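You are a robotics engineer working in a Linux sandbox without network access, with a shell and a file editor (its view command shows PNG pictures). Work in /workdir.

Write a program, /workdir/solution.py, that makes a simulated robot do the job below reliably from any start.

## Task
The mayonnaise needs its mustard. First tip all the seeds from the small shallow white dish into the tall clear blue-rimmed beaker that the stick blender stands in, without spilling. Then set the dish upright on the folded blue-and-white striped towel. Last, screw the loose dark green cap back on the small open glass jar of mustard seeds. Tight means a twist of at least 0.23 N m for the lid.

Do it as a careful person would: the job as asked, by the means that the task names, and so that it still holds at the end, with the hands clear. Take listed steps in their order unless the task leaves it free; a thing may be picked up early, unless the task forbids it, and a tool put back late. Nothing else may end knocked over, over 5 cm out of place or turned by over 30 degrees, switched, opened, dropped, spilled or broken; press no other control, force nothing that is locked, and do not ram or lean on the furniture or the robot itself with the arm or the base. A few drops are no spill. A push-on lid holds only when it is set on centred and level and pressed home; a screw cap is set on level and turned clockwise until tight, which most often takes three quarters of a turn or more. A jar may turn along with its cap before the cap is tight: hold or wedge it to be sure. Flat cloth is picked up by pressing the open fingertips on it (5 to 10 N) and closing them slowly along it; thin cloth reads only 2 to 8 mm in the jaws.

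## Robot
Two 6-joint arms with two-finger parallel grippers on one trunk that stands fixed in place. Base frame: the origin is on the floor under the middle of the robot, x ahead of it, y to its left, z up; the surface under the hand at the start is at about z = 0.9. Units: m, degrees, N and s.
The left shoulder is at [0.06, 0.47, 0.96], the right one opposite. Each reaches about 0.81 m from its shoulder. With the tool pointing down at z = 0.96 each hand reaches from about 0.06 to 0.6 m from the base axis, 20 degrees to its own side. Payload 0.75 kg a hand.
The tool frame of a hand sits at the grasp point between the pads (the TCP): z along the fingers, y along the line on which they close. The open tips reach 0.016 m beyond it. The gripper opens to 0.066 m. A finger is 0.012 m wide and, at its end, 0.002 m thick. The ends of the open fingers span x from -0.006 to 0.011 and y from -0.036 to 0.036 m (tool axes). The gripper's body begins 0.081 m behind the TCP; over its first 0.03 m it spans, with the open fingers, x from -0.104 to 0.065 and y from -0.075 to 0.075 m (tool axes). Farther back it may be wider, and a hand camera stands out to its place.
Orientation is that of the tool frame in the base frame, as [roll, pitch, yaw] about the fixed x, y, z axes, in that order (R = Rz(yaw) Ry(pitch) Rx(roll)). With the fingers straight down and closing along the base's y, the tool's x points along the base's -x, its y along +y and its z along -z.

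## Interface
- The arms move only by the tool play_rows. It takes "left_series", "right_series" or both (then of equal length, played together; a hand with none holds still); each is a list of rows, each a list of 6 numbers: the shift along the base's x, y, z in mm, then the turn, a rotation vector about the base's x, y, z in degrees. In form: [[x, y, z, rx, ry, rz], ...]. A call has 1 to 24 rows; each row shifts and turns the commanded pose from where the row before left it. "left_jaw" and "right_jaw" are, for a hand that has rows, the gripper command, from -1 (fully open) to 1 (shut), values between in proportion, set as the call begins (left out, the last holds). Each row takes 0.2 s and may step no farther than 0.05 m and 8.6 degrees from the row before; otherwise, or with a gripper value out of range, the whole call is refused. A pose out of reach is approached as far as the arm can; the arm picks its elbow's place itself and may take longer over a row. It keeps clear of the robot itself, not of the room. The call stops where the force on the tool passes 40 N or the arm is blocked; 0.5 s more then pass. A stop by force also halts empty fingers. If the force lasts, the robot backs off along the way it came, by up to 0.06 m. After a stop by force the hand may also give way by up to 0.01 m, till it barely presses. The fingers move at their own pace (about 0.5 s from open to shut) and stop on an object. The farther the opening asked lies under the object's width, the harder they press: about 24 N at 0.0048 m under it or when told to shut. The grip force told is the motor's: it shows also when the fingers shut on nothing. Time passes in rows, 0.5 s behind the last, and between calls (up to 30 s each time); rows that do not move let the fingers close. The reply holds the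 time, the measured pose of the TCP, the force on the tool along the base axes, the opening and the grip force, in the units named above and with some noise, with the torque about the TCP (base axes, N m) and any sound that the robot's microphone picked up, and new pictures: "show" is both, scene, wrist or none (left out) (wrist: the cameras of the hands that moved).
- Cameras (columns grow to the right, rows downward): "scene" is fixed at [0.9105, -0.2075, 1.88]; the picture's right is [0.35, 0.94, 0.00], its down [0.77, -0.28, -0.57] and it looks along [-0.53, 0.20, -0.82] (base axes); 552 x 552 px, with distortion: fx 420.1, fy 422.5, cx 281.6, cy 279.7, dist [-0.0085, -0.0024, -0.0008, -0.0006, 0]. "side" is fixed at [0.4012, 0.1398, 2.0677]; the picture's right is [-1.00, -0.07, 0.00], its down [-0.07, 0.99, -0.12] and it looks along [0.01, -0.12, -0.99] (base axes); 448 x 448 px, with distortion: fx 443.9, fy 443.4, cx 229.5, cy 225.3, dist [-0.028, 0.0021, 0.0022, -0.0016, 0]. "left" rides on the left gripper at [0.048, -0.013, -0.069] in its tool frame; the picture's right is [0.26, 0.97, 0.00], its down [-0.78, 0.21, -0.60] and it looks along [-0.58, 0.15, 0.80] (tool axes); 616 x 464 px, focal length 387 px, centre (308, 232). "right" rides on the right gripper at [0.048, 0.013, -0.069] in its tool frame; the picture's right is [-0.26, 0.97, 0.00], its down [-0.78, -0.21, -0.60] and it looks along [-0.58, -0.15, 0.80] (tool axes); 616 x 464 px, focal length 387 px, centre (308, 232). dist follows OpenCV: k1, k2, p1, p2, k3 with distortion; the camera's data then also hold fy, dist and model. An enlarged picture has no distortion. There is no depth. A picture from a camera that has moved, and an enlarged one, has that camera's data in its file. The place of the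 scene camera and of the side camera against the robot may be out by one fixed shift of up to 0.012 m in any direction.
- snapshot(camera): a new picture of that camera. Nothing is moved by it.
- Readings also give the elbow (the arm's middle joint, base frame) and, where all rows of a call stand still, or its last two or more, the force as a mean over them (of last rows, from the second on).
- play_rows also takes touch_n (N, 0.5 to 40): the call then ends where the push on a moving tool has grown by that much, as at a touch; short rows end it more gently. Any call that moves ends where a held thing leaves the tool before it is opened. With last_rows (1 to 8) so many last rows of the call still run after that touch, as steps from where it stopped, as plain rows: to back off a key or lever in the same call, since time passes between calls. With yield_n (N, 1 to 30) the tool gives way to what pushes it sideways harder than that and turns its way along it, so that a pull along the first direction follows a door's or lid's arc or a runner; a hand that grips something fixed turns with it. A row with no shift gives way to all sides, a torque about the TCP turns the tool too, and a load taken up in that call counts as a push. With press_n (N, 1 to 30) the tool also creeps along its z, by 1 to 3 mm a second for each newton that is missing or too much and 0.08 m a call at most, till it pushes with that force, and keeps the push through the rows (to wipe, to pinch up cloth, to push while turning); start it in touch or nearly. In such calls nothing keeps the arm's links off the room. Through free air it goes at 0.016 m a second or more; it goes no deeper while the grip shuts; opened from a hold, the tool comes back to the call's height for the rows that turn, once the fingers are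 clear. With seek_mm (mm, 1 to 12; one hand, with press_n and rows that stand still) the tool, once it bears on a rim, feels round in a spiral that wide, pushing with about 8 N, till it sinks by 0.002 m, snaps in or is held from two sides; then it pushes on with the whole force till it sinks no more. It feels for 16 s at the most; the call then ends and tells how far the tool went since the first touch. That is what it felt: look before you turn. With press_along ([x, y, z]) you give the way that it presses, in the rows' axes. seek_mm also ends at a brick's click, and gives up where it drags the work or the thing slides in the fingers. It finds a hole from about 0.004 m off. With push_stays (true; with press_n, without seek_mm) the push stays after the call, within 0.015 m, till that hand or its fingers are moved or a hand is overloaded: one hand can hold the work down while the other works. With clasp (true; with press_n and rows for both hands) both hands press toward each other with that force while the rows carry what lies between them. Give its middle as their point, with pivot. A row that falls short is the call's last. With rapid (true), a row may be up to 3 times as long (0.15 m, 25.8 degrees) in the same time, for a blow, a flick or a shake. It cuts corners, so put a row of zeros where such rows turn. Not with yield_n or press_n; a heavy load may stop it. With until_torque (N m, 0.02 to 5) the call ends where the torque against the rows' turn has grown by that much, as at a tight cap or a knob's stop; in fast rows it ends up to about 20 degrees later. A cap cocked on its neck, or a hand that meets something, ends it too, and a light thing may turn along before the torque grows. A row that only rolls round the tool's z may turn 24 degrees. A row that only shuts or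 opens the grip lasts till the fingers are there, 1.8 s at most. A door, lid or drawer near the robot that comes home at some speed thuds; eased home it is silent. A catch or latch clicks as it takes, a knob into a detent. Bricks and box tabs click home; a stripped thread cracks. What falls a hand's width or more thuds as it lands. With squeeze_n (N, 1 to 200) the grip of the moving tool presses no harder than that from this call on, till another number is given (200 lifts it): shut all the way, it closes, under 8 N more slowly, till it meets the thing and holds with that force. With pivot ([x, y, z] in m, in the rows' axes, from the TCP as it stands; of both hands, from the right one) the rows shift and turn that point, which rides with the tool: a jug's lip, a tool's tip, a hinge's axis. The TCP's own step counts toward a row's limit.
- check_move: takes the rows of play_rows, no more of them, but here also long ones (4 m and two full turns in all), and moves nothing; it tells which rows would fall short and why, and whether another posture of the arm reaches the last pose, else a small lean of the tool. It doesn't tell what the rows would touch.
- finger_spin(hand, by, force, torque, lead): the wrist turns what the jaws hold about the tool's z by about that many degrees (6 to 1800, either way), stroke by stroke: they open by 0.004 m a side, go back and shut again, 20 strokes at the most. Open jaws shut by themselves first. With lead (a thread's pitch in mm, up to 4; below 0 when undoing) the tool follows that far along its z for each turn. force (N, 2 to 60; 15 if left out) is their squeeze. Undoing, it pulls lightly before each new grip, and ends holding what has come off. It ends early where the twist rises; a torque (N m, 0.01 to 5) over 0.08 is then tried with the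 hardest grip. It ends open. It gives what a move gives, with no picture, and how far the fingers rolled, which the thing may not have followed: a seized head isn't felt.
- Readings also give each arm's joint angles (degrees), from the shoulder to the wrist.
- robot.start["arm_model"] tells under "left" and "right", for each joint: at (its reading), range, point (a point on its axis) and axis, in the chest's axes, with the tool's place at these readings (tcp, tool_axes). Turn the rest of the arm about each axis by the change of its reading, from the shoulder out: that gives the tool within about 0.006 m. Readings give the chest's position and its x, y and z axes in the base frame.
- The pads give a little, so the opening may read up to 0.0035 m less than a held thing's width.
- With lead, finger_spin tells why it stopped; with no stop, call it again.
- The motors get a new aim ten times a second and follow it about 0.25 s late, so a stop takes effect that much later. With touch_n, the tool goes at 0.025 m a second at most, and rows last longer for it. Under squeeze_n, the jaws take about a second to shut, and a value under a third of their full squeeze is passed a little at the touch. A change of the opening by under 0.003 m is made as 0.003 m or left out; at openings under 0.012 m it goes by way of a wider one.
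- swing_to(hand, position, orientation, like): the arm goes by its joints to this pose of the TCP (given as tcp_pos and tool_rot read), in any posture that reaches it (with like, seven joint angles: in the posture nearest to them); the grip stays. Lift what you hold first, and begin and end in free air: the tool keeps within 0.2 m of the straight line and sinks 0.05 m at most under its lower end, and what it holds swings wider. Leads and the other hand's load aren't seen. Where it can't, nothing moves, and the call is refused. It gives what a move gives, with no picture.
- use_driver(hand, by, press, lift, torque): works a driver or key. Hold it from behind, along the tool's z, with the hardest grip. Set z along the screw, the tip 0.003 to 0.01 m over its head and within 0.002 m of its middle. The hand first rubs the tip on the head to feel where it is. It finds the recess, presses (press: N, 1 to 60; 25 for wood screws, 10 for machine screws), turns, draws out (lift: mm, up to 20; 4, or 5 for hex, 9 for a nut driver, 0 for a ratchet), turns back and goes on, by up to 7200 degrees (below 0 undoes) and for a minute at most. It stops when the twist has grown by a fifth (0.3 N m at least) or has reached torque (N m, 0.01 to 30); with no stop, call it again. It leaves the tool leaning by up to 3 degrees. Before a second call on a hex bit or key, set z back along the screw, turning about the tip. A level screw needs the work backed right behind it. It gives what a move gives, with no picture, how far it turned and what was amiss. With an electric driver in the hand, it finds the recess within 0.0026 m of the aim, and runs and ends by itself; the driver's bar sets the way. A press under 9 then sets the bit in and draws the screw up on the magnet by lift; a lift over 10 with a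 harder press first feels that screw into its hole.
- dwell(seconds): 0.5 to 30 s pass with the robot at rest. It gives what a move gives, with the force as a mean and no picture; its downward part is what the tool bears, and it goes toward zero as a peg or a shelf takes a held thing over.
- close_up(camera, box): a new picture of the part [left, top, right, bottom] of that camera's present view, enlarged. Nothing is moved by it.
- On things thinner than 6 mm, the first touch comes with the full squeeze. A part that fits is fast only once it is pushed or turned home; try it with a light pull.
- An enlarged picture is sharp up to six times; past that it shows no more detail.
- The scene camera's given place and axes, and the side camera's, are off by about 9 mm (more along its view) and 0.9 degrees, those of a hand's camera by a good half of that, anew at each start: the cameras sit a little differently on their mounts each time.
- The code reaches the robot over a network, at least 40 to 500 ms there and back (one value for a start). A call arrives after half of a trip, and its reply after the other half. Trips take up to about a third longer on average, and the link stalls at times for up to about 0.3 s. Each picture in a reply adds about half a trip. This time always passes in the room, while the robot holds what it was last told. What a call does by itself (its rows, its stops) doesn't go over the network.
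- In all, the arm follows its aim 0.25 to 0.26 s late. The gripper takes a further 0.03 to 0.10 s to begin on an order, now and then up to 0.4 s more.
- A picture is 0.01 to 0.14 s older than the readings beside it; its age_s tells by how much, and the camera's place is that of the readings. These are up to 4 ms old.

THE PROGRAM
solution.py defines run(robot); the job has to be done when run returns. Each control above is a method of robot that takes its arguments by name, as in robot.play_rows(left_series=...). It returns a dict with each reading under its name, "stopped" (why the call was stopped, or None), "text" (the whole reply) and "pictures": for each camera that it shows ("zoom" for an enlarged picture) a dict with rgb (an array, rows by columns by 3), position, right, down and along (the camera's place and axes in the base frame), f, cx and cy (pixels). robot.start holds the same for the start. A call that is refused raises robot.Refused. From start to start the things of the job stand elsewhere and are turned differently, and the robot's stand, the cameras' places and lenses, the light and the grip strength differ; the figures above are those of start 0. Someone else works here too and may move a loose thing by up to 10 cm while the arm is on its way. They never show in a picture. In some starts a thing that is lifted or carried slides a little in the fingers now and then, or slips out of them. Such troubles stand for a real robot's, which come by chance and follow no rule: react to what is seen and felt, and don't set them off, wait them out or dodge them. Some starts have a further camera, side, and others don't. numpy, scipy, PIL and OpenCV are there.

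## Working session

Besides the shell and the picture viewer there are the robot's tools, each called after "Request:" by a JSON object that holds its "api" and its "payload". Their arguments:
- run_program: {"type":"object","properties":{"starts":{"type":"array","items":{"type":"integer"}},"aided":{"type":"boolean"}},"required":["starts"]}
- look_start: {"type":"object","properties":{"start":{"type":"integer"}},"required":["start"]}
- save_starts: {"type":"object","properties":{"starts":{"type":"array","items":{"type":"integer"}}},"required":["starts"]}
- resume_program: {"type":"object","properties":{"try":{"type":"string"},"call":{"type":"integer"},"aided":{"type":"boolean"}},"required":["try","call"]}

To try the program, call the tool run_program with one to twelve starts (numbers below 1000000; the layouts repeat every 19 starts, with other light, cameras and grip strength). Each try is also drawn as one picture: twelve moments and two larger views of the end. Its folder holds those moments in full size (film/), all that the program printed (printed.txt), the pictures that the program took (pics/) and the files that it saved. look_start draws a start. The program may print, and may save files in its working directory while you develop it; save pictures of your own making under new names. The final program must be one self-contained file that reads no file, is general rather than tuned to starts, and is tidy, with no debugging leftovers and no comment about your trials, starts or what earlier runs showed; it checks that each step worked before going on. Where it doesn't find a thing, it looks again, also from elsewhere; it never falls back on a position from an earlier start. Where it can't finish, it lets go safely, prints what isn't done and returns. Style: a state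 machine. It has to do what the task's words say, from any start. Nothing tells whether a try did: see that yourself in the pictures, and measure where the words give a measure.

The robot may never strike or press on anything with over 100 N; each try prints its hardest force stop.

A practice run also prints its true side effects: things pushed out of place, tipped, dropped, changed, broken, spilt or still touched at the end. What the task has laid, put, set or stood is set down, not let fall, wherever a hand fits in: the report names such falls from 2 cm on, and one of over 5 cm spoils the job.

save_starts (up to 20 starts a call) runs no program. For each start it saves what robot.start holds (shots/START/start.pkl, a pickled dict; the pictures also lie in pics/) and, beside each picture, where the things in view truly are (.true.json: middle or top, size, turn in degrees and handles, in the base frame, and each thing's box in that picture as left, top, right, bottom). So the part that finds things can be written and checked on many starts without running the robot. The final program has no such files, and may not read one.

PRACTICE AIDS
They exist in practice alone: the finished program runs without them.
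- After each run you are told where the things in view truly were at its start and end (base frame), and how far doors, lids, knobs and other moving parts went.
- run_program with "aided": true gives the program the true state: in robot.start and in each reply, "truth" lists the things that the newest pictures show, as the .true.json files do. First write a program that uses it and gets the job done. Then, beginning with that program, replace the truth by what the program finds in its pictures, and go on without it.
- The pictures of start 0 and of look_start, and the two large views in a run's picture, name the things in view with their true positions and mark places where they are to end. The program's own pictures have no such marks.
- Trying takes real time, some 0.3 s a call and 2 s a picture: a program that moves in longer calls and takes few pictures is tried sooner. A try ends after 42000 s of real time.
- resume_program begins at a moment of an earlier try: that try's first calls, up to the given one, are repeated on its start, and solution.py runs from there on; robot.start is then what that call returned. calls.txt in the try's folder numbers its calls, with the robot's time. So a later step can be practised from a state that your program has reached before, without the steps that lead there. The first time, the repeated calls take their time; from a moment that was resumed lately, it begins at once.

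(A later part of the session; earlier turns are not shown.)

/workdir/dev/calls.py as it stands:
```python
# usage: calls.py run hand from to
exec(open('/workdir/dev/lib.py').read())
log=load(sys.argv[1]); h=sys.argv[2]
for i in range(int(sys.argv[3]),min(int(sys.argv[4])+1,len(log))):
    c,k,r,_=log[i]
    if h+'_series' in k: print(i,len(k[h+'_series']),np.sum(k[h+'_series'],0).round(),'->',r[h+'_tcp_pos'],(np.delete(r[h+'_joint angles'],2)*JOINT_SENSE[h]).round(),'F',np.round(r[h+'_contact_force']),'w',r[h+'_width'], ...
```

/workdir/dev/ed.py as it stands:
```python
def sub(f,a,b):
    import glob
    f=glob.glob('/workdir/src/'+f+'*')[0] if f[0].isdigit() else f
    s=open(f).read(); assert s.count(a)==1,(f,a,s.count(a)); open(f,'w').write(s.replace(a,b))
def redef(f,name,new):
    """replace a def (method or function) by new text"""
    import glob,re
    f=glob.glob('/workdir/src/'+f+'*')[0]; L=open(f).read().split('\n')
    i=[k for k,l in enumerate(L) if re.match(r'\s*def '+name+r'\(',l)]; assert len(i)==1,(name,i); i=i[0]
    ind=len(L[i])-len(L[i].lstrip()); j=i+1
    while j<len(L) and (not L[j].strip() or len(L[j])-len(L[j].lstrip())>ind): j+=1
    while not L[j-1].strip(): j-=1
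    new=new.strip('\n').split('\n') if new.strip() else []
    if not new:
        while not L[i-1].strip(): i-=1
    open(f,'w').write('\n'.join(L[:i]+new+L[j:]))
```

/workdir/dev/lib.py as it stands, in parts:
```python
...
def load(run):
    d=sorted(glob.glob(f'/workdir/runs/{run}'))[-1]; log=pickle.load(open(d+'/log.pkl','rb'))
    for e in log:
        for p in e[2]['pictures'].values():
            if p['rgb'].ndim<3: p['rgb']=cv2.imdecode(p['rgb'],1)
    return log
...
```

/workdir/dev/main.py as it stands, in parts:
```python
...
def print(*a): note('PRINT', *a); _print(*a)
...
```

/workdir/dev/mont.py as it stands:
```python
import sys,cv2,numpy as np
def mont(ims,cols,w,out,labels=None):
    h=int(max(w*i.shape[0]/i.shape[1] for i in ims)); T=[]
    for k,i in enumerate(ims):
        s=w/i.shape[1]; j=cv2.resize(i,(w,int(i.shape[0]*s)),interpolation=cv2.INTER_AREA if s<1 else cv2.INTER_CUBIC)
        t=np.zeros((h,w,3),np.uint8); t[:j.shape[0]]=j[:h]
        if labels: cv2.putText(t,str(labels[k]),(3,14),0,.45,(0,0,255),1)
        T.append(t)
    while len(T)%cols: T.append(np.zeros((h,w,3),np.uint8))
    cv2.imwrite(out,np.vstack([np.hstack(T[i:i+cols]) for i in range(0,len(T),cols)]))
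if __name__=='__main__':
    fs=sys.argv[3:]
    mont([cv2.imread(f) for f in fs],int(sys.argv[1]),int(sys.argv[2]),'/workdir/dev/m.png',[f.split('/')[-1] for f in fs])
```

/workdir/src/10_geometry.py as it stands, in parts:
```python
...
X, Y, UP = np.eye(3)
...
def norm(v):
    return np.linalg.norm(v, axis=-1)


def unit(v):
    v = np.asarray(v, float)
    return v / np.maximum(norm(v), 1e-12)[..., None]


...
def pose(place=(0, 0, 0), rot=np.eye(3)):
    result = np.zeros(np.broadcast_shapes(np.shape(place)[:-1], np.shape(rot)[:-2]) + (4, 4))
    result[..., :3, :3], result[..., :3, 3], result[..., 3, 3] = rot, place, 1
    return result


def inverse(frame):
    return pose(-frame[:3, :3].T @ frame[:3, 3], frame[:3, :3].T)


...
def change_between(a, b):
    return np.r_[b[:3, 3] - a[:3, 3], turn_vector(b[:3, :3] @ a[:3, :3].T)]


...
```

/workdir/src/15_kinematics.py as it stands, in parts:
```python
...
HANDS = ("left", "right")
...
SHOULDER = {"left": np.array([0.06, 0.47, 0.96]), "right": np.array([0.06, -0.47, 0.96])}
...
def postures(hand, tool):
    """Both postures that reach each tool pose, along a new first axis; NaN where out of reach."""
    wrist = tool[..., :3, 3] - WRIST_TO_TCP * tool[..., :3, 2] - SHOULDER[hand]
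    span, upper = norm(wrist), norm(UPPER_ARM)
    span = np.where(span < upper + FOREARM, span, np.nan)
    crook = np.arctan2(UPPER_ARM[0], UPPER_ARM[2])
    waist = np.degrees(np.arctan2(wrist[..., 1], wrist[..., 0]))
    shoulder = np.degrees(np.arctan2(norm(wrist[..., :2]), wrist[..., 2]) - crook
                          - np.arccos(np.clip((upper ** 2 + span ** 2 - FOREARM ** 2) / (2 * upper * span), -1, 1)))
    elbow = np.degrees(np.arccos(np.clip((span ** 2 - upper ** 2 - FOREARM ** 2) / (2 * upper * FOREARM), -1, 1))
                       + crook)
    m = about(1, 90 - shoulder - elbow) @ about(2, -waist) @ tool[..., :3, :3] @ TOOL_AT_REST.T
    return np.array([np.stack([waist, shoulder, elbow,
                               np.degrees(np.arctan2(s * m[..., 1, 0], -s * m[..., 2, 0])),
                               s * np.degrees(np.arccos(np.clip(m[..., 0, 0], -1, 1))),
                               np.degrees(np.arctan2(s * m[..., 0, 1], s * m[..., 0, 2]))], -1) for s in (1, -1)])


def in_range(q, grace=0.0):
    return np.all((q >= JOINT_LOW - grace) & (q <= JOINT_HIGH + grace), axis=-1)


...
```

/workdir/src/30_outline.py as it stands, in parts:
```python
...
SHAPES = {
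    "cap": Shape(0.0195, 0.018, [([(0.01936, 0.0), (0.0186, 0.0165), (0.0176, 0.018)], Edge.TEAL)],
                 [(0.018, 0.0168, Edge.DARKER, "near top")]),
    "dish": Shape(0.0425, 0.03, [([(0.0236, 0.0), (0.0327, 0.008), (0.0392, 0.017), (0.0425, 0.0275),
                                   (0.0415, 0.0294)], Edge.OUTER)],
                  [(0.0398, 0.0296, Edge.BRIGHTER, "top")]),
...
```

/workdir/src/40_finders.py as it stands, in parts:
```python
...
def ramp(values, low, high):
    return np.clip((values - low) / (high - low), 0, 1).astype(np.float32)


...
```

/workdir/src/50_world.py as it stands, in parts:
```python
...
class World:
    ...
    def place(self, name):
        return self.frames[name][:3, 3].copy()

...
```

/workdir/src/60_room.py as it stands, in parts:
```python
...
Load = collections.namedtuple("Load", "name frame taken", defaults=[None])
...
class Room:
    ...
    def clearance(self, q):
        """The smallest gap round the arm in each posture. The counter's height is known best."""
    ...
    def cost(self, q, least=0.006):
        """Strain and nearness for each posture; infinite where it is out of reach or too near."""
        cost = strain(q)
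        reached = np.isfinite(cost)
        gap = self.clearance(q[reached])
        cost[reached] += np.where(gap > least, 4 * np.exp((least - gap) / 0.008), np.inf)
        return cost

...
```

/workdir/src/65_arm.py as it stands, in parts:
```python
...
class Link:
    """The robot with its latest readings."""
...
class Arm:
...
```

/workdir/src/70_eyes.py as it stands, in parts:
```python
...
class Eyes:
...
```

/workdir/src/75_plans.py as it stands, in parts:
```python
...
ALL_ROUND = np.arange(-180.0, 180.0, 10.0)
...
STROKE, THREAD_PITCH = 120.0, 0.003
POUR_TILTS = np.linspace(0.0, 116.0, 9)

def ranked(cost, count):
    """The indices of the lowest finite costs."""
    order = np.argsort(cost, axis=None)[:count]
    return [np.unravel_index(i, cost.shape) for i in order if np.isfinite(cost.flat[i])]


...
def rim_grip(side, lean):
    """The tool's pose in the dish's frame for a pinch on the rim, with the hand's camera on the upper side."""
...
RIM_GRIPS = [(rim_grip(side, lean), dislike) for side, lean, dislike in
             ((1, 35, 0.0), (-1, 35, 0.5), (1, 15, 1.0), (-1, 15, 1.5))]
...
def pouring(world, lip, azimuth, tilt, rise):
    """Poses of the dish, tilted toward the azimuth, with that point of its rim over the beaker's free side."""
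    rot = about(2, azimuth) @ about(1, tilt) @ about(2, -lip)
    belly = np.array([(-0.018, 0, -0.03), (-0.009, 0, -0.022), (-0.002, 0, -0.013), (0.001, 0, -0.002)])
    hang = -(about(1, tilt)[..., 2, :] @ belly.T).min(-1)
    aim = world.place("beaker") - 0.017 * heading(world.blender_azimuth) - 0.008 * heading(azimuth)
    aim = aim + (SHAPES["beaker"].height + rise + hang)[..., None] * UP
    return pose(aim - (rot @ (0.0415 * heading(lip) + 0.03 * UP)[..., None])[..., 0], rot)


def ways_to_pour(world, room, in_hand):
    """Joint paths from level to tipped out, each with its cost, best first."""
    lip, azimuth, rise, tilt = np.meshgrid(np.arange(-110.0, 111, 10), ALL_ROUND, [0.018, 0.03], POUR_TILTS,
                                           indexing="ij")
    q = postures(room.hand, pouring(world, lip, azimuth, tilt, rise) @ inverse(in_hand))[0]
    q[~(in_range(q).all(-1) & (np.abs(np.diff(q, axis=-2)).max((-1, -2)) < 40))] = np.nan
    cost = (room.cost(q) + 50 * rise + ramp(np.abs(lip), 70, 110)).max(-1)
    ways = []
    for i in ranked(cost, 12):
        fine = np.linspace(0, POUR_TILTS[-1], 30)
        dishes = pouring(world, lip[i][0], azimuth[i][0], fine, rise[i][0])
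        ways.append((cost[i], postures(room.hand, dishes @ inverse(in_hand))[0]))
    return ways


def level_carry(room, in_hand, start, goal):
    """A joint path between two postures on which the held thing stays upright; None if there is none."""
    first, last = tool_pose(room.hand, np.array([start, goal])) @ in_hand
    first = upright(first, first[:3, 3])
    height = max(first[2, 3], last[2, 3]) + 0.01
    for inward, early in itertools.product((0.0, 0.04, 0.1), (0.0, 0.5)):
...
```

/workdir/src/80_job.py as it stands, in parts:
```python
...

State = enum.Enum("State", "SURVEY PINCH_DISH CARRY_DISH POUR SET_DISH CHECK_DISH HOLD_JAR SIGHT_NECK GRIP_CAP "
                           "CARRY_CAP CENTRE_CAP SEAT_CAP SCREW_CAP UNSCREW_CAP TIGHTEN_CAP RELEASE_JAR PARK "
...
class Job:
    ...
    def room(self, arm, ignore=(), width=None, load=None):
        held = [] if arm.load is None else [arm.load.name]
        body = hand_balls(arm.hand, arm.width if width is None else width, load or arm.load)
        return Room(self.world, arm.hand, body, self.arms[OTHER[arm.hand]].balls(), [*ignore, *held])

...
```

View /workdir/dev/m.png

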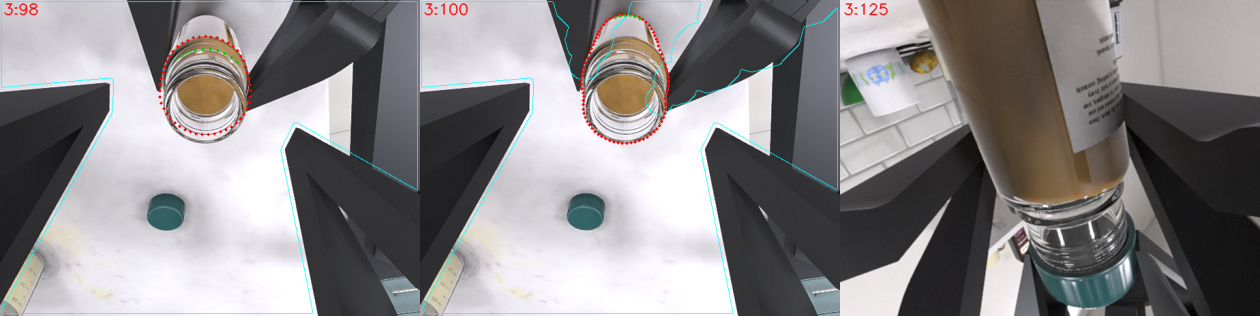

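```bash
cd /workdir; python dev/calls.py 016_start4 left 36 46 2>&1 | tail -30; python dev/calls.py 016_start9 right 96 110 2>&1 | tail -30; cat >> dev/lib.py <<'EOF'
def job_at(run,state,n=0):
    C=pickle.load(open(sorted(glob.glob('/workdir/runs/'+run))[-1]+'/check.pkl','rb')); d=[x for x in map(pickle.loads,C.values()) if x['state']==state][n]
    j=Job.__new__(Job); j.link=Link.__new__(Link); j.link.readings=d['readings']; j.world=World(); j.world.__dict__.update(d['world']); j.__dict__.update(d['job'])
    j.arms={h:Arm(h,j.link,j.world) for h in HANDS}; j.left,j.right=j.arms['left'],j.arms['right']
    for h,a in j.arms.items(): a.__dict__.update(d['arms'][h]); a.load=a.load and Load(*a.load)
    j.eyes=Eyes.__new__(Eyes); j.eyes.__dict__.update(d['eyes'],link=j.link,world=j.world,arms=j.arms); j.dish_arm=j.arms[d['dish_arm']]; return j
EOF
python - <<'EOF' 2>&1 | tail -40
exec(open('/workdir/dev/lib.py').read())
for run in ('016_start0','016_start4'):
    j=job_at(run,'RECOVER'); a=j.left; room=j.room(a); W=ways_to_pour(j.world,room,a.load.frame); print(run,len(W),a.joints,room.clearance(a.joints))
    for c,t in W[:3]: print(c,t[0],level_carry(room,a.load.frame,a.joints,t[0]) is not None)
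EOF
sed -n '/SIGHT_NECK/,/RELEASE_JAR/p' runs/016_start9/notes.txt | grep -v "^\[[0-9]*\] \(see\|  no\)" | cut -c1-250; grep twist runs/016_start0/notes.txt
```

```text
36 5 [ 0. -2.  7. -0. -0. -0.] -> [0.4059, 0.0383, 0.9509] [ -44.   23.   88.  -33.   43. -103.] F [ 7. -7. -4.] w 0.0244 
38 7 [ -4.  -1. -43.   1.   1.  -0.] -> [0.4038, 0.0373, 0.9316] [ -44.   24.   90.  -35.   40. -100.] F [ 3. -4.  7.] w 0.0244 
39 5 [ 3.  1. -4. -0. -0.  0.] -> [0.4036, 0.0369, 0.9263] [ -44.   24.   90.  -36.   40. -100.] F [-2.  0.  4.] w 0.0244 
40 5 [ 1. -1. 17. -1. -1.  0.] -> [0.4051, 0.0376, 0.9253] [ -44.   24.   90.  -36.   40. -100.] F [ 8. -8. -3.] w 0.0244 
41 5 [ 1. -2.  6. -0. -0. -0.] -> [0.4049, 0.037, 0.9265] [-44.  24.  90. -36.  40. -99.] F [ 1. -1. -6.] w 0.0244 
42 6 [0. 0. 0. 0. 0. 0.] -> [0.4054, 0.0375, 0.9277] [-44.  24.  90. -36.  40. -99.] F [-2.  1. -2.] w 0.0074 
43 6 [0. 0. 0. 0. 0. 0.] -> [0.4055, 0.037, 0.93] [-44.  24.  90. -36.  40. -98.] F [ 4. -4. -3.] w 0.003 
45 7 [-1.  1. 30.  0. -0. -0.] -> [0.405, 0.0387, 0.9509] [ -44.   23.   88.  -33.   44. -103.] F [ -2.   2. -10.] w 0.003 
98 8 [ -1.   5. -46.  -4.   2.   1.] -> [0.2942, 0.1392, 0.9711] [ 69.  32.  93.   2. -24.  -1.] F [ -4. -14.   3.] w 0.066 
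102 10 [45. 57. -4. -0. -2. -4.] -> [0.3372, 0.1967, 0.9644] [ 68.  45.  70.  14. -15. -14.] F [ -9. -19.   2.] w 0.066 
103 12 [-29.  -3.  -3.  -2.   3.   6.] -> [0.3135, 0.1936, 0.94] [ 68.  44.  74.  -9. -13.  10.] F [ 8. 15. -6.] w 0.066 
104 9 [12.  5. 10.  5. -2. -3.] -> [0.324, 0.1972, 0.9654] [ 69.  44.  72.   3. -18.  -2.] F [ -3. -10.   2.] w 0.066 
105 6 [  0.   0. -10.  -2.   0.  -0.] -> [0.3232, 0.1974, 0.9613] [ 69.  44.  72.   5. -16.  -4.] F [ -5. -16.   0.] w 0.066 
106 6 [ -3.  -3. -11.  -1.   1.   2.] -> [0.3184, 0.1977, 0.9565] [ 69.  44.  72.  -3. -15.   3.] F [0. 3. 3.] w 0.066 
107 6 [ 2.  1.  4.  1. -0. -1.] -> [0.3228, 0.1969, 0.9588] [ 69.  45.  72.   3. -17.  -2.] F [-0. -4.  5.] w 0.066 
108 5 [-1.  0. -5. -1.  0.  0.] -> [0.3211, 0.1963, 0.9536] [ 69.  45.  72.   2. -15.  -1.] F [-0. -7.  2.] w 0.066 
109 5 [-1.  2.  8.  1. -0.  1.] -> [0.3198, 0.1979, 0.9559] [ 69.  45.  72.   0. -16.   0.] F [ -5. -14.   2.] w 0.066 
110 6 [0. 0. 0. 0. 0. 0.] -> [0.32, 0.1985, 0.9576] [ 69.  45.  72.  -1. -16.   2.] F [-2. -9.  4.] w 0.0422 
016_start0 0 [ -31.769    25.2302   53.9673    0.2804   63.4601 -156.8615] 0.01123021880348433
016_start4 0 [-43.7743  22.5095  87.8103 -31.7415  41.8206 -99.8586] 0.022767137525614392
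[111] ===== SIGHT_NECK t 197.600
[117] not on jar m0.72 s1.00 [-2.4  6.9 78.6] tilt 5.3 turned 0 | true [112.  41.   0.] tilt 0 rel yaw 132 jar yaw 138 tilt 1 z 0.95
[123] twist 0.03(132,138)
[123] ===== GRIP_CAP t 216.300
[136] held cap m0.97 s0.76 w37.9 F29 [ 2.4  0.  16.9] [0.418 0.25  0.938] tilt 1 | [0.419, 0.25, 0.938] yaw -90 tilt 1
[136] ===== CARRY_CAP t 239.200
[138] held cap m0.87 s0.76 w37.9 F29 [ 2.2  0.1 17.1] [0.307 0.208 1.03 ] tilt 2 | [0.309, 0.208, 1.029] yaw -10 tilt 3
[138] ===== CENTRE_CAP t 244.700
[142] cap at [  0.3   1.6 103. ] m0.91 tilt 1 in hand [ 2.2  0.  17.2] | true [  1.  -1. 101.] tilt 1 rel yaw -148 jar yaw 138 tilt 0 z 0.95
[143] mouth [ 0.9 -1.1] clear 0.35 jar m0.86 s0.38 [0.  1.2] z 0.8996
[145] cap at [  0.4  -0.6 103.4] m0.92 tilt 0 in hand [ 2.2  0.  17.3] | true [  0.   0. 102.] tilt 1 rel yaw -147 jar yaw 138 tilt 0 z 0.95
[146] mouth [ 0.  -0.5] clear 0.32 jar m0.86 s0.38 [0.2 1.4] z 0.9000
[146] ===== SEAT_CAP t 254.000
[148] cap at [-0.1 -0.5 96.4] m0.91 tilt 0 in hand [ 2.2  0.  17.2] | true [ 0.  0. 95.] tilt 1 rel yaw -148 jar yaw 138 tilt 0 z 0.95
[150] cap at [ 0.1 -0.6 89.9] m0.89 tilt 0 in hand [ 2.1 -0.  17.4] | true [ 0.  0. 89.] tilt 1 rel yaw -148 jar yaw 138 tilt 1 z 0.95
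[150] ===== SCREW_CAP t 260.100
[153] on jar m0.91 s1.00 [-0.   0.1 90.5] tilt 0.8 turned 0 | true [ 0.  0. 89.] tilt 0 rel yaw -148 jar yaw 138 tilt 0 z 0.95
[160] ===== SCREW_CAP t 284.600
[163] on jar m0.88 s1.00 [-2.5  0.3 89.2] tilt 0.6 turned 119 | true [ 0. -1. 87.] tilt 1 rel yaw 93 jar yaw 138 tilt 1 z 0.95
[168] ===== SCREW_CAP t 307.400
[171] on jar m0.88 s1.00 [-4.   0.6 88.1] tilt 1.9 turned 239 | true [ 0. -2. 86.] tilt 2 rel yaw -28 jar yaw 139 tilt 2 z 0.95
[176] STOPPED play_rows stopped in row 9 (left hand): the torque grew by the amount asked; the commanded pose is now the measured one
[176] ===== TIGHTEN_CAP t 326.600
[179] on jar m0.84 s1.00 [-4.7  0.9 88. ] tilt 1.5 turned 266 | true [-1. -1. 86.] tilt 1 rel yaw -54 jar yaw 139 tilt 1 z 0.95
[184] twist 0.27(-56,139) 0.28(-57,139) 0.34(-59,139) 0.34(-61,139) 0.44(-63,139) 0.45(-65,139)
[189] PRINT The cap is tightened with 0.44 N m after 276 degrees.
[191] ===== RELEASE_JAR t 354.900
[180] twist 0.04(163,107)
[266] twist 0.22(-19,108) 0.25(-21,108) 0.24(-23,108) 0.33(-24,108) 0.35(-26,108) 0.36(-28,108) 0.43(-30,108)
```

```bash
cd /workdir; grep "held dish" runs/016_start0/notes.txt | head -3; python - <<'EOF' 2>&1 | tail -40
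exec(open('/workdir/dev/lib.py').read())
for run in ('016_start0','016_start4','016_start9'):
    print([ (i,e[2]['text'].split('\n')[0][55:]) for i,e in enumerate(load(run)) if 'out of reach' in e[2].get('text','')][:2])
    j=job_at(run,'CARRY_DISH'); a=j.left; print(run,'blender az',j.world.blender_azimuth)
    for name,fr in [('actual',a.load.frame),('taken',a.load.taken)]+[(k,inverse(g)) for k,(g,_) in enumerate(RIM_GRIPS)]:
        room=j.room(a,['dish'],.005,Load('dish',fr))
        lip, azimuth, rise, tilt = np.meshgrid(np.arange(-110.0, 111, 10), ALL_ROUND, [0.018, 0.03], POUR_TILTS,indexing="ij")
        q = postures('left', pouring(j.world, lip, azimuth, tilt, rise) @ inverse(fr))[0]
        ok=in_range(q).all(-1); ok2=ok&(np.abs(np.diff(q, axis=-2)).max((-1, -2)) < 40); cl=room.clearance(q[ok2]).min(-1) if ok2.any() else np.array([-1])
        W=ways_to_pour(j.world,room,fr)
        print(' ',name,(change_between(a.load.taken,fr)*[1e3,1e3,1e3,1,1,1]).round(),ok.sum(),ok2.sum(),(cl>.006).sum(),cl.max().round(3),[(round(c,1),t[0].round(),t[-1].round()) for c,t in W[:1]])
EOF
```

```text
[42] held dish m0.90 s0.28 w6.7 F24 depth 11.6 [0.488 0.094 0.916] tilt 1 | [0.485, 0.096, 0.917] yaw 118 tilt 2
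[44] held dish m0.91 s0.27 w6.7 F24 depth 11.6 [0.487 0.094 0.94 ] tilt 1 | [0.485, 0.096, 0.941] yaw 118 tilt 2
[49] held dish m0.63 s0.35 w2.7 F17 depth 7.3 [0.605 0.177 1.084] tilt 3 | [0.601, 0.179, 1.084] yaw -176 tilt 2
[(284, ''), (285, '')]
016_start0 blender az 16.0
  actual [ 0. -1. -1.  1. -0.  0.] 9 9 2 0.012 [(np.float64(2.7), array([ -32.,   25.,   56.,    1.,   62., -157.]), array([  -4.,   40.,   65., -114.,   82., -152.]))]
  taken [0. 0. 0. 0. 0. 0.] 12 12 2 0.014 [(np.float64(2.6), array([ -33.,   24.,   56.,    3.,   61., -158.]), array([  -4.,   40.,   65., -112.,   81., -153.]))]
  0 [   1.   62.   -0. -103.    0.  147.] 10 10 0 -0.005 []
  1 [ 1.  1. -0.  0.  0. -0.] 11 11 2 0.013 [(np.float64(2.6), array([ -32.,   24.,   56.,    3.,   61., -158.]), array([  -4.,   40.,   65., -113.,   82., -153.]))]
  2 [ 12.  62.   6. -76.   0. 163.] 0 0 0 -1 []
  3 [12.  1.  6.  0. 20. -0.] 0 0 0 -1 []
[(135, ''), (136, '')]
016_start4 blender az 16.0
  actual [ 1. -1.  1.  0.  2.  1.] 7 7 1 0.008 [(np.float64(4.5), array([ -29.,   24.,   53.,   -6.,   66., -144.]), array([  -4.,   40.,   68., -118.,   85., -142.]))]
  taken [0. 0. 0. 0. 0. 0.] 15 15 2 0.01 [(np.float64(3.4), array([ -32.,   23.,   57.,    3.,   61., -157.]), array([  -3.,   40.,   66., -112.,   82., -152.]))]
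  0 [   2.   60.   -3.  104.   -1. -147.] 18 18 0 -0.005 []
  1 [ 2. -2. -3.  0.  0.  0.] 15 15 2 0.011 [(np.float64(2.9), array([ -32.,   24.,   58.,    3.,   61., -158.]), array([  -3.,   40.,   65., -113.,   82., -152.]))]
  2 [  13.   60.    3.   77.   -1. -163.] 0 0 0 -1 []
  3 [13. -2.  3.  0. 20.  0.] 0 0 0 -1 []
[(86, ''), (198, '')]
016_start9 blender az 20.0
  actual [ 1. -1. -1.  0.  2.  0.] 33 33 4 0.021 [(np.float64(2.4), array([ -28.,   19.,   61.,    0.,   63., -153.]), array([   2.,   40.,   62., -110.,   88., -157.]))]
  taken [0. 0. 0. 0. 0. 0.] 41 41 5 0.021 [(np.float64(2.1), array([ -27.,   18.,   64.,   -1.,   60., -152.]), array([   2.,   38.,   66., -111.,   86., -155.]))]
  0 [   1.   61.    1.  103.   -0. -147.] 43 43 0 0.002 []
  1 [ 1. -1.  1.  0.  0.  0.] 43 43 5 0.021 [(np.float64(2.1), array([ -27.,   18.,   64.,   -1.,   60., -152.]), array([   2.,   38.,   66., -111.,   86., -155.]))]
  2 [  11.   61.    7.   76.   -0. -163.] 0 0 0 -1 []
  3 [11. -1.  7.  0. 20.  0.] 0 0 0 -1 []
```

```bash
cd /workdir; python - <<'EOF' 2>&1 | tail -60
exec(open('/workdir/dev/lib.py').read())
j=job_at('016_start0','CARRY_DISH'); a=j.left
for side,lean in ((1,35),(-1,35),(1,15),(-1,15),(1,50),(-1,50)):
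    fr=inverse(rim_grip(side,lean)); room=j.room(a,['dish'],.005,Load('dish',fr))
    lip, azimuth, rise, tilt = np.meshgrid(np.arange(-110.0, 111, 10), ALL_ROUND, [0.018], POUR_TILTS,indexing="ij")
    for b in (0,1):
        q = postures('left', pouring(j.world, lip, azimuth, tilt, rise) @ inverse(fr))[b]; c=room.cost(q)
        late=c[...,4:].max(-1); i=np.unravel_index(late.argmin(),late.shape)
        print(side,lean,'branch',b,'range',in_range(q).sum((0,1,2)),'clear',np.isfinite(c).sum((0,1,2)),'late',np.isfinite(late).sum(),late.min().round(2),lip[i][0],azimuth[i][0],q[i][4].round(),q[i][8].round())
EOF
```

```text
1 35 branch 0 range [ 94  55  61  91 103 129 176 224 226] clear [ 78   8   0   0   0   6   8 119 138] late 0 inf -110.0 -180.0 [-28.  24.  93. 137.  42.  12.] [-24.  55.  70. 171. 100.  -6.]
1 35 branch 1 range [ 68  41  62  90 103 122 159 182 225] clear [ 63   5   0   0   0   4   8 102 155] late 0 inf -110.0 -180.0 [ -28.   24.   93.  -43.  -42. -168.] [ -24.   55.   70.   -9. -100.  174.]
-1 35 branch 0 range [ 94  48  65  88 106 129 177 219 225] clear [ 91  39  39  32  37  43  39 108 133] late 4 1.74 20.0 60.0 [ -13.   29.   54.  -60.   70. -151.] [  -4.   40.   65. -113.   82. -153.]
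-1 35 branch 1 range [ 75  34  66  89 106 121 153 184 224] clear [ 72  29  39  34  37  44  43  79 138] late 8 1.74 20.0 60.0 [-13.  29.  54. 120. -70.  29.] [ -4.  40.  65.  67. -82.  27.]
1 15 branch 0 range [  8   0  12  39  82 143 218 239 238] clear [  8   0   0   0   7  14  16 138 132] late 1 3.9 100.0 90.0 [-17.  27.  53. -37.  68.  76.] [  -7.   29.   86. -113.   74.  123.]
1 15 branch 1 range [  0   0   9  40  77 131 208 235 253] clear [  0   0   0   0   7  14  16 149 163] late 1 3.9 100.0 90.0 [ -17.   27.   53.  143.  -68. -104.] [ -7.  29.  86.  67. -74. -57.]
-1 15 branch 0 range [  9   0  14  39  83 144 219 236 237] clear [  9   0   6  21  24  26  25 143 132] late 0 inf -110.0 -180.0 [-17.  24.  63.  -9.  43. -21.] [ -20.   21.  105. -180.   51.  169.]
-1 15 branch 1 range [  0   0   8  39  77 134 212 235 251] clear [  0   0   6  21  27  30  28 131 149] late 0 inf -110.0 -180.0 [-17.  24.  63. 171. -43. 159.] [-20.  21. 105.   0. -51. -11.]
1 50 branch 0 range [166 150 121 121 125 126 136 176 191] clear [107  69  15   3   0   0   3  94 128] late 0 inf -110.0 -180.0 [-30.  33.  89. 141.  61.   8.] [-24.  69.  43. 170. 103.  -3.]
1 50 branch 1 range [157 144 117 119 126 123 119 137 181] clear [104  62  13   3   0   0   3  70 132] late 0 inf -110.0 -180.0 [ -30.   33.   89.  -39.  -61. -172.] [ -24.   69.   43.  -10. -103.  177.]
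-1 50 branch 0 range [164 158 124 118 127 126 137 183 193] clear [145 124  66  50  53  44  33  82 117] late 8 1.43 10.0 60.0 [ -16.   20.   71.  -63.   50. -152.] [  -5.   31.   77. -113.   67. -157.]
-1 50 branch 1 range [158 141 115 118 124 126 122 136 183] clear [143 110  57  52  55  51  44  63 113] late 18 1.43 10.0 50.0 [-13.  25.  64. 115. -63.  32.] [ -4.  38.  63.  73. -76.  14.]
```

```bash
cd /workdir; python - <<'EOF'
exec(open('dev/ed.py').read())
redef('75','ways_to_pour','''
def ways_to_pour(world, room, in_hand):
    """Joint paths from level to tipped out, each with its cost, best first. The dish may veer as it tilts."""
    def rated(lip, azimuth, rise, share):
        q = postures(room.hand, pouring(world, lip, azimuth, FULL_TILT * share, rise) @ inverse(in_hand))[0]
        return q, room.cost(q) + 50 * rise + ramp(np.abs(lip), 70, 110)

    lips, rises, shares = np.arange(-110.0, 111, 10), np.array([0.018, 0.03]), np.linspace(0, 1, 9)
    _, table = rated(*np.meshgrid(lips, ALL_ROUND, rises, shares, indexing="ij"))
    veers = np.array(list(itertools.product(range(-6, 7, 2), repeat=2)))
    cost = np.array([np.max([np.roll(table[..., k], np.round(veer * (0.75 - share)).astype(int), (0, 1))
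                             for k, share in enumerate(shares)], axis=0) + 0.04 * norm(veer) for veer in veers])
    ways, shares = [], np.linspace(0, 1, 30)
    for veer, lip, azimuth, rise in ranked(cost, 30):
        angles = np.c_[[lips[lip], ALL_ROUND[azimuth]]] + 10 * np.outer(veers[veer], shares - 0.75)
        q, costs = rated(*angles, rises[rise], shares)
        if np.isfinite(costs).all() and np.abs(np.diff(q, axis=0)).max() < 12:
            ways.append((costs.max() + 0.04 * norm(veers[veer]), q))
    return sorted(ways, key=lambda way: way[0])[:8]
''')
sub('75','POUR_TILTS = np.linspace(0.0, 116.0, 9)','FULL_TILT = 116.0')
EOF
python - <<'EOF' 2>&1 | tail -60
exec(open('/workdir/dev/lib.py').read())
import time
for run in ('016_start0','016_start4','016_start9'):
  j=job_at(run,'CARRY_DISH' if '9' in run else 'RECOVER'); a=j.left
  for name,fr in [('actual',a.load.frame)]+[(g,inverse(rim_grip(*g))) for g in ((1,35),(-1,35),(1,15),(-1,15),(1,43),(-1,43))]:
    room=j.room(a,['dish'],.005,Load('dish',fr)); t=time.time(); W=ways_to_pour(j.world,room,fr)
    print(name,len(W),[(float(round(c,1)),t[0].round().tolist(),t[-1].round().tolist(),t[:,2].min().round().item(),room.clearance(t).min().round(3).item()) for c,t in W[:1]],round(time.time()-t,1))
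EOF
```

```text
actual 8 [(3.1, [-27.0, 26.0, 52.0, -13.0, 66.0, -130.0], [-4.0, 35.0, 69.0, -108.0, 73.0, -159.0], 52.0, 0.012)] 0.2
(1, 35) 0 [] 0.1
(-1, 35) 8 [(2.5, [-28.0, 23.0, 58.0, -11.0, 62.0, -136.0], [-3.0, 41.0, 60.0, -109.0, 81.0, -160.0], 56.0, 0.014)] 0.2
(1, 15) 0 [] 0.1
(-1, 15) 0 [] 0.1
(1, 43) 0 [] 0.2
(-1, 43) 8 [(2.2, [-22.0, 25.0, 56.0, -28.0, 63.0, -116.0], [-4.0, 38.0, 67.0, -115.0, 78.0, -154.0], 56.0, 0.022)] 0.2
actual 0 [] 0.1
(1, 35) 0 [] 0.1
(-1, 35) 8 [(2.7, [-27.0, 24.0, 57.0, -11.0, 63.0, -135.0], [-3.0, 42.0, 59.0, -109.0, 81.0, -161.0], 55.0, 0.014)] 0.2
(1, 15) 0 [] 0.1
(-1, 15) 0 [] 0.1
(1, 43) 0 [] 0.2
(-1, 43) 8 [(2.1, [-30.0, 20.0, 64.0, -3.0, 51.0, -153.0], [-5.0, 35.0, 72.0, -117.0, 75.0, -149.0], 61.0, 0.021)] 0.2
actual 8 [(2.4, [-28.0, 19.0, 61.0, 0.0, 63.0, -153.0], [2.0, 40.0, 62.0, -110.0, 88.0, -157.0], 53.0, 0.021)] 0.3
(1, 35) 0 [] 0.2
(-1, 35) 8 [(2.1, [-27.0, 18.0, 64.0, -1.0, 60.0, -152.0], [2.0, 38.0, 66.0, -111.0, 86.0, -155.0], 57.0, 0.021)] 0.2
(1, 15) 0 [] 0.2
(-1, 15) 0 [] 0.1
(1, 43) 0 [] 0.2
(-1, 43) 8 [(2.1, [-25.0, 13.0, 74.0, -8.0, 48.0, -146.0], [1.0, 32.0, 76.0, -115.0, 80.0, -150.0], 69.0, 0.021)] 0.2
```

```bash
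cd /workdir; python - <<'EOF'
exec(open('dev/ed.py').read())
sub('75','''    aim = aim + (SHAPES["beaker"].height + rise + hang)[..., None] * UP
''','''    # While no seed can leave yet, the dish stays back, where the arm reaches more easily.
    back = 0.05 * ramp(tilt, 52, 20)[..., None] * unit((SHOULDER["left"] - world.place("beaker")) * [1, 1, 0])
    aim = aim + back + (SHAPES["beaker"].height + rise + hang)[..., None] * UP
''')
EOF
cat > dev/t52.py <<'EOF'
exec(open('/workdir/dev/lib.py').read())
for run in ('016_start4','016_start9'):
  j=job_at(run,'CARRY_DISH' if '9' in run else 'RECOVER'); a=j.left
  for name,fr in [('actual',a.load.frame)]+[((g,s),inverse(rim_grip(*g))@pose(-s*UP)) for g in ((-1,35),(-1,44),(1,44)) for s in (0,.004,.008)]:
    room=j.room(a,['dish'],.005,Load('dish',fr)); W=ways_to_pour(j.world,room,fr)
    print(name,len(W),[(float(round(c,1)),t[0].round().tolist(),t[-1].round().tolist(),t[:,2].min().round().item(),t[:,2].argmin().item(),room.clearance(t).min().round(3).item(),room.clearance(t).argmin().item()) for c,t in W[:1]])
EOF
python dev/t52.py 2>&1 | tail -30
```

```text
actual 8 [(2.4, [-31.0, 23.0, 55.0, 2.0, 66.0, -157.0], [-3.0, 42.0, 58.0, -111.0, 83.0, -157.0], 55.0, 0, 0.021, 29)]
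((-1, 35), 0) 8 [(2.3, [-20.0, 17.0, 65.0, -29.0, 73.0, -102.0], [-3.0, 40.0, 61.0, -112.0, 81.0, -155.0], 56.0, 13, 0.021, 29)]
((-1, 35), 0.004) 8 [(2.3, [-20.0, 17.0, 64.0, -29.0, 74.0, -103.0], [-3.0, 41.0, 61.0, -112.0, 81.0, -155.0], 55.0, 13, 0.021, 29)]
((-1, 35), 0.008) 8 [(2.3, [-20.0, 18.0, 63.0, -29.0, 74.0, -103.0], [-3.0, 41.0, 60.0, -112.0, 82.0, -156.0], 54.0, 13, 0.021, 29)]
((-1, 44), 0) 8 [(2.1, [-31.0, 9.0, 81.0, -3.0, 44.0, -153.0], [-5.0, 34.0, 73.0, -118.0, 74.0, -148.0], 64.0, 13, 0.021, 29)]
((-1, 44), 0.004) 8 [(2.1, [-31.0, 9.0, 80.0, -3.0, 45.0, -153.0], [-4.0, 35.0, 73.0, -118.0, 74.0, -149.0], 63.0, 13, 0.021, 29)]
((-1, 44), 0.008) 8 [(2.1, [-31.0, 9.0, 79.0, -3.0, 46.0, -153.0], [-4.0, 35.0, 73.0, -118.0, 75.0, -149.0], 62.0, 13, 0.021, 29)]
((1, 44), 0) 0 []
((1, 44), 0.004) 0 []
((1, 44), 0.008) 0 []
actual 8 [(2.3, [-15.0, 12.0, 71.0, -29.0, 74.0, -98.0], [2.0, 40.0, 62.0, -110.0, 88.0, -157.0], 60.0, 13, 0.021, 29)]
((-1, 35), 0) 8 [(2.1, [-28.0, 7.0, 79.0, -0.0, 56.0, -153.0], [2.0, 38.0, 66.0, -111.0, 86.0, -155.0], 57.0, 15, 0.021, 29)]
((-1, 35), 0.004) 8 [(2.1, [-28.0, 7.0, 78.0, -0.0, 57.0, -153.0], [2.0, 38.0, 65.0, -111.0, 87.0, -156.0], 56.0, 14, 0.021, 29)]
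((-1, 35), 0.008) 8 [(2.1, [-28.0, 7.0, 77.0, -0.0, 57.0, -153.0], [3.0, 39.0, 64.0, -111.0, 87.0, -156.0], 54.0, 14, 0.021, 29)]
((-1, 44), 0) 8 [(2.1, [-14.0, 3.0, 89.0, -37.0, 58.0, -101.0], [1.0, 35.0, 71.0, -114.0, 83.0, -154.0], 55.0, 16, 0.023, 29)]
((-1, 44), 0.004) 8 [(2.1, [-26.0, 3.0, 88.0, -8.0, 44.0, -146.0], [1.0, 32.0, 77.0, -116.0, 80.0, -150.0], 69.0, 14, 0.021, 29)]
((-1, 44), 0.008) 8 [(2.1, [-26.0, 3.0, 87.0, -8.0, 45.0, -146.0], [1.0, 33.0, 76.0, -116.0, 80.0, -150.0], 69.0, 14, 0.021, 29)]
((1, 44), 0) 0 []
((1, 44), 0.004) 0 []
((1, 44), 0.008) 0 []
```

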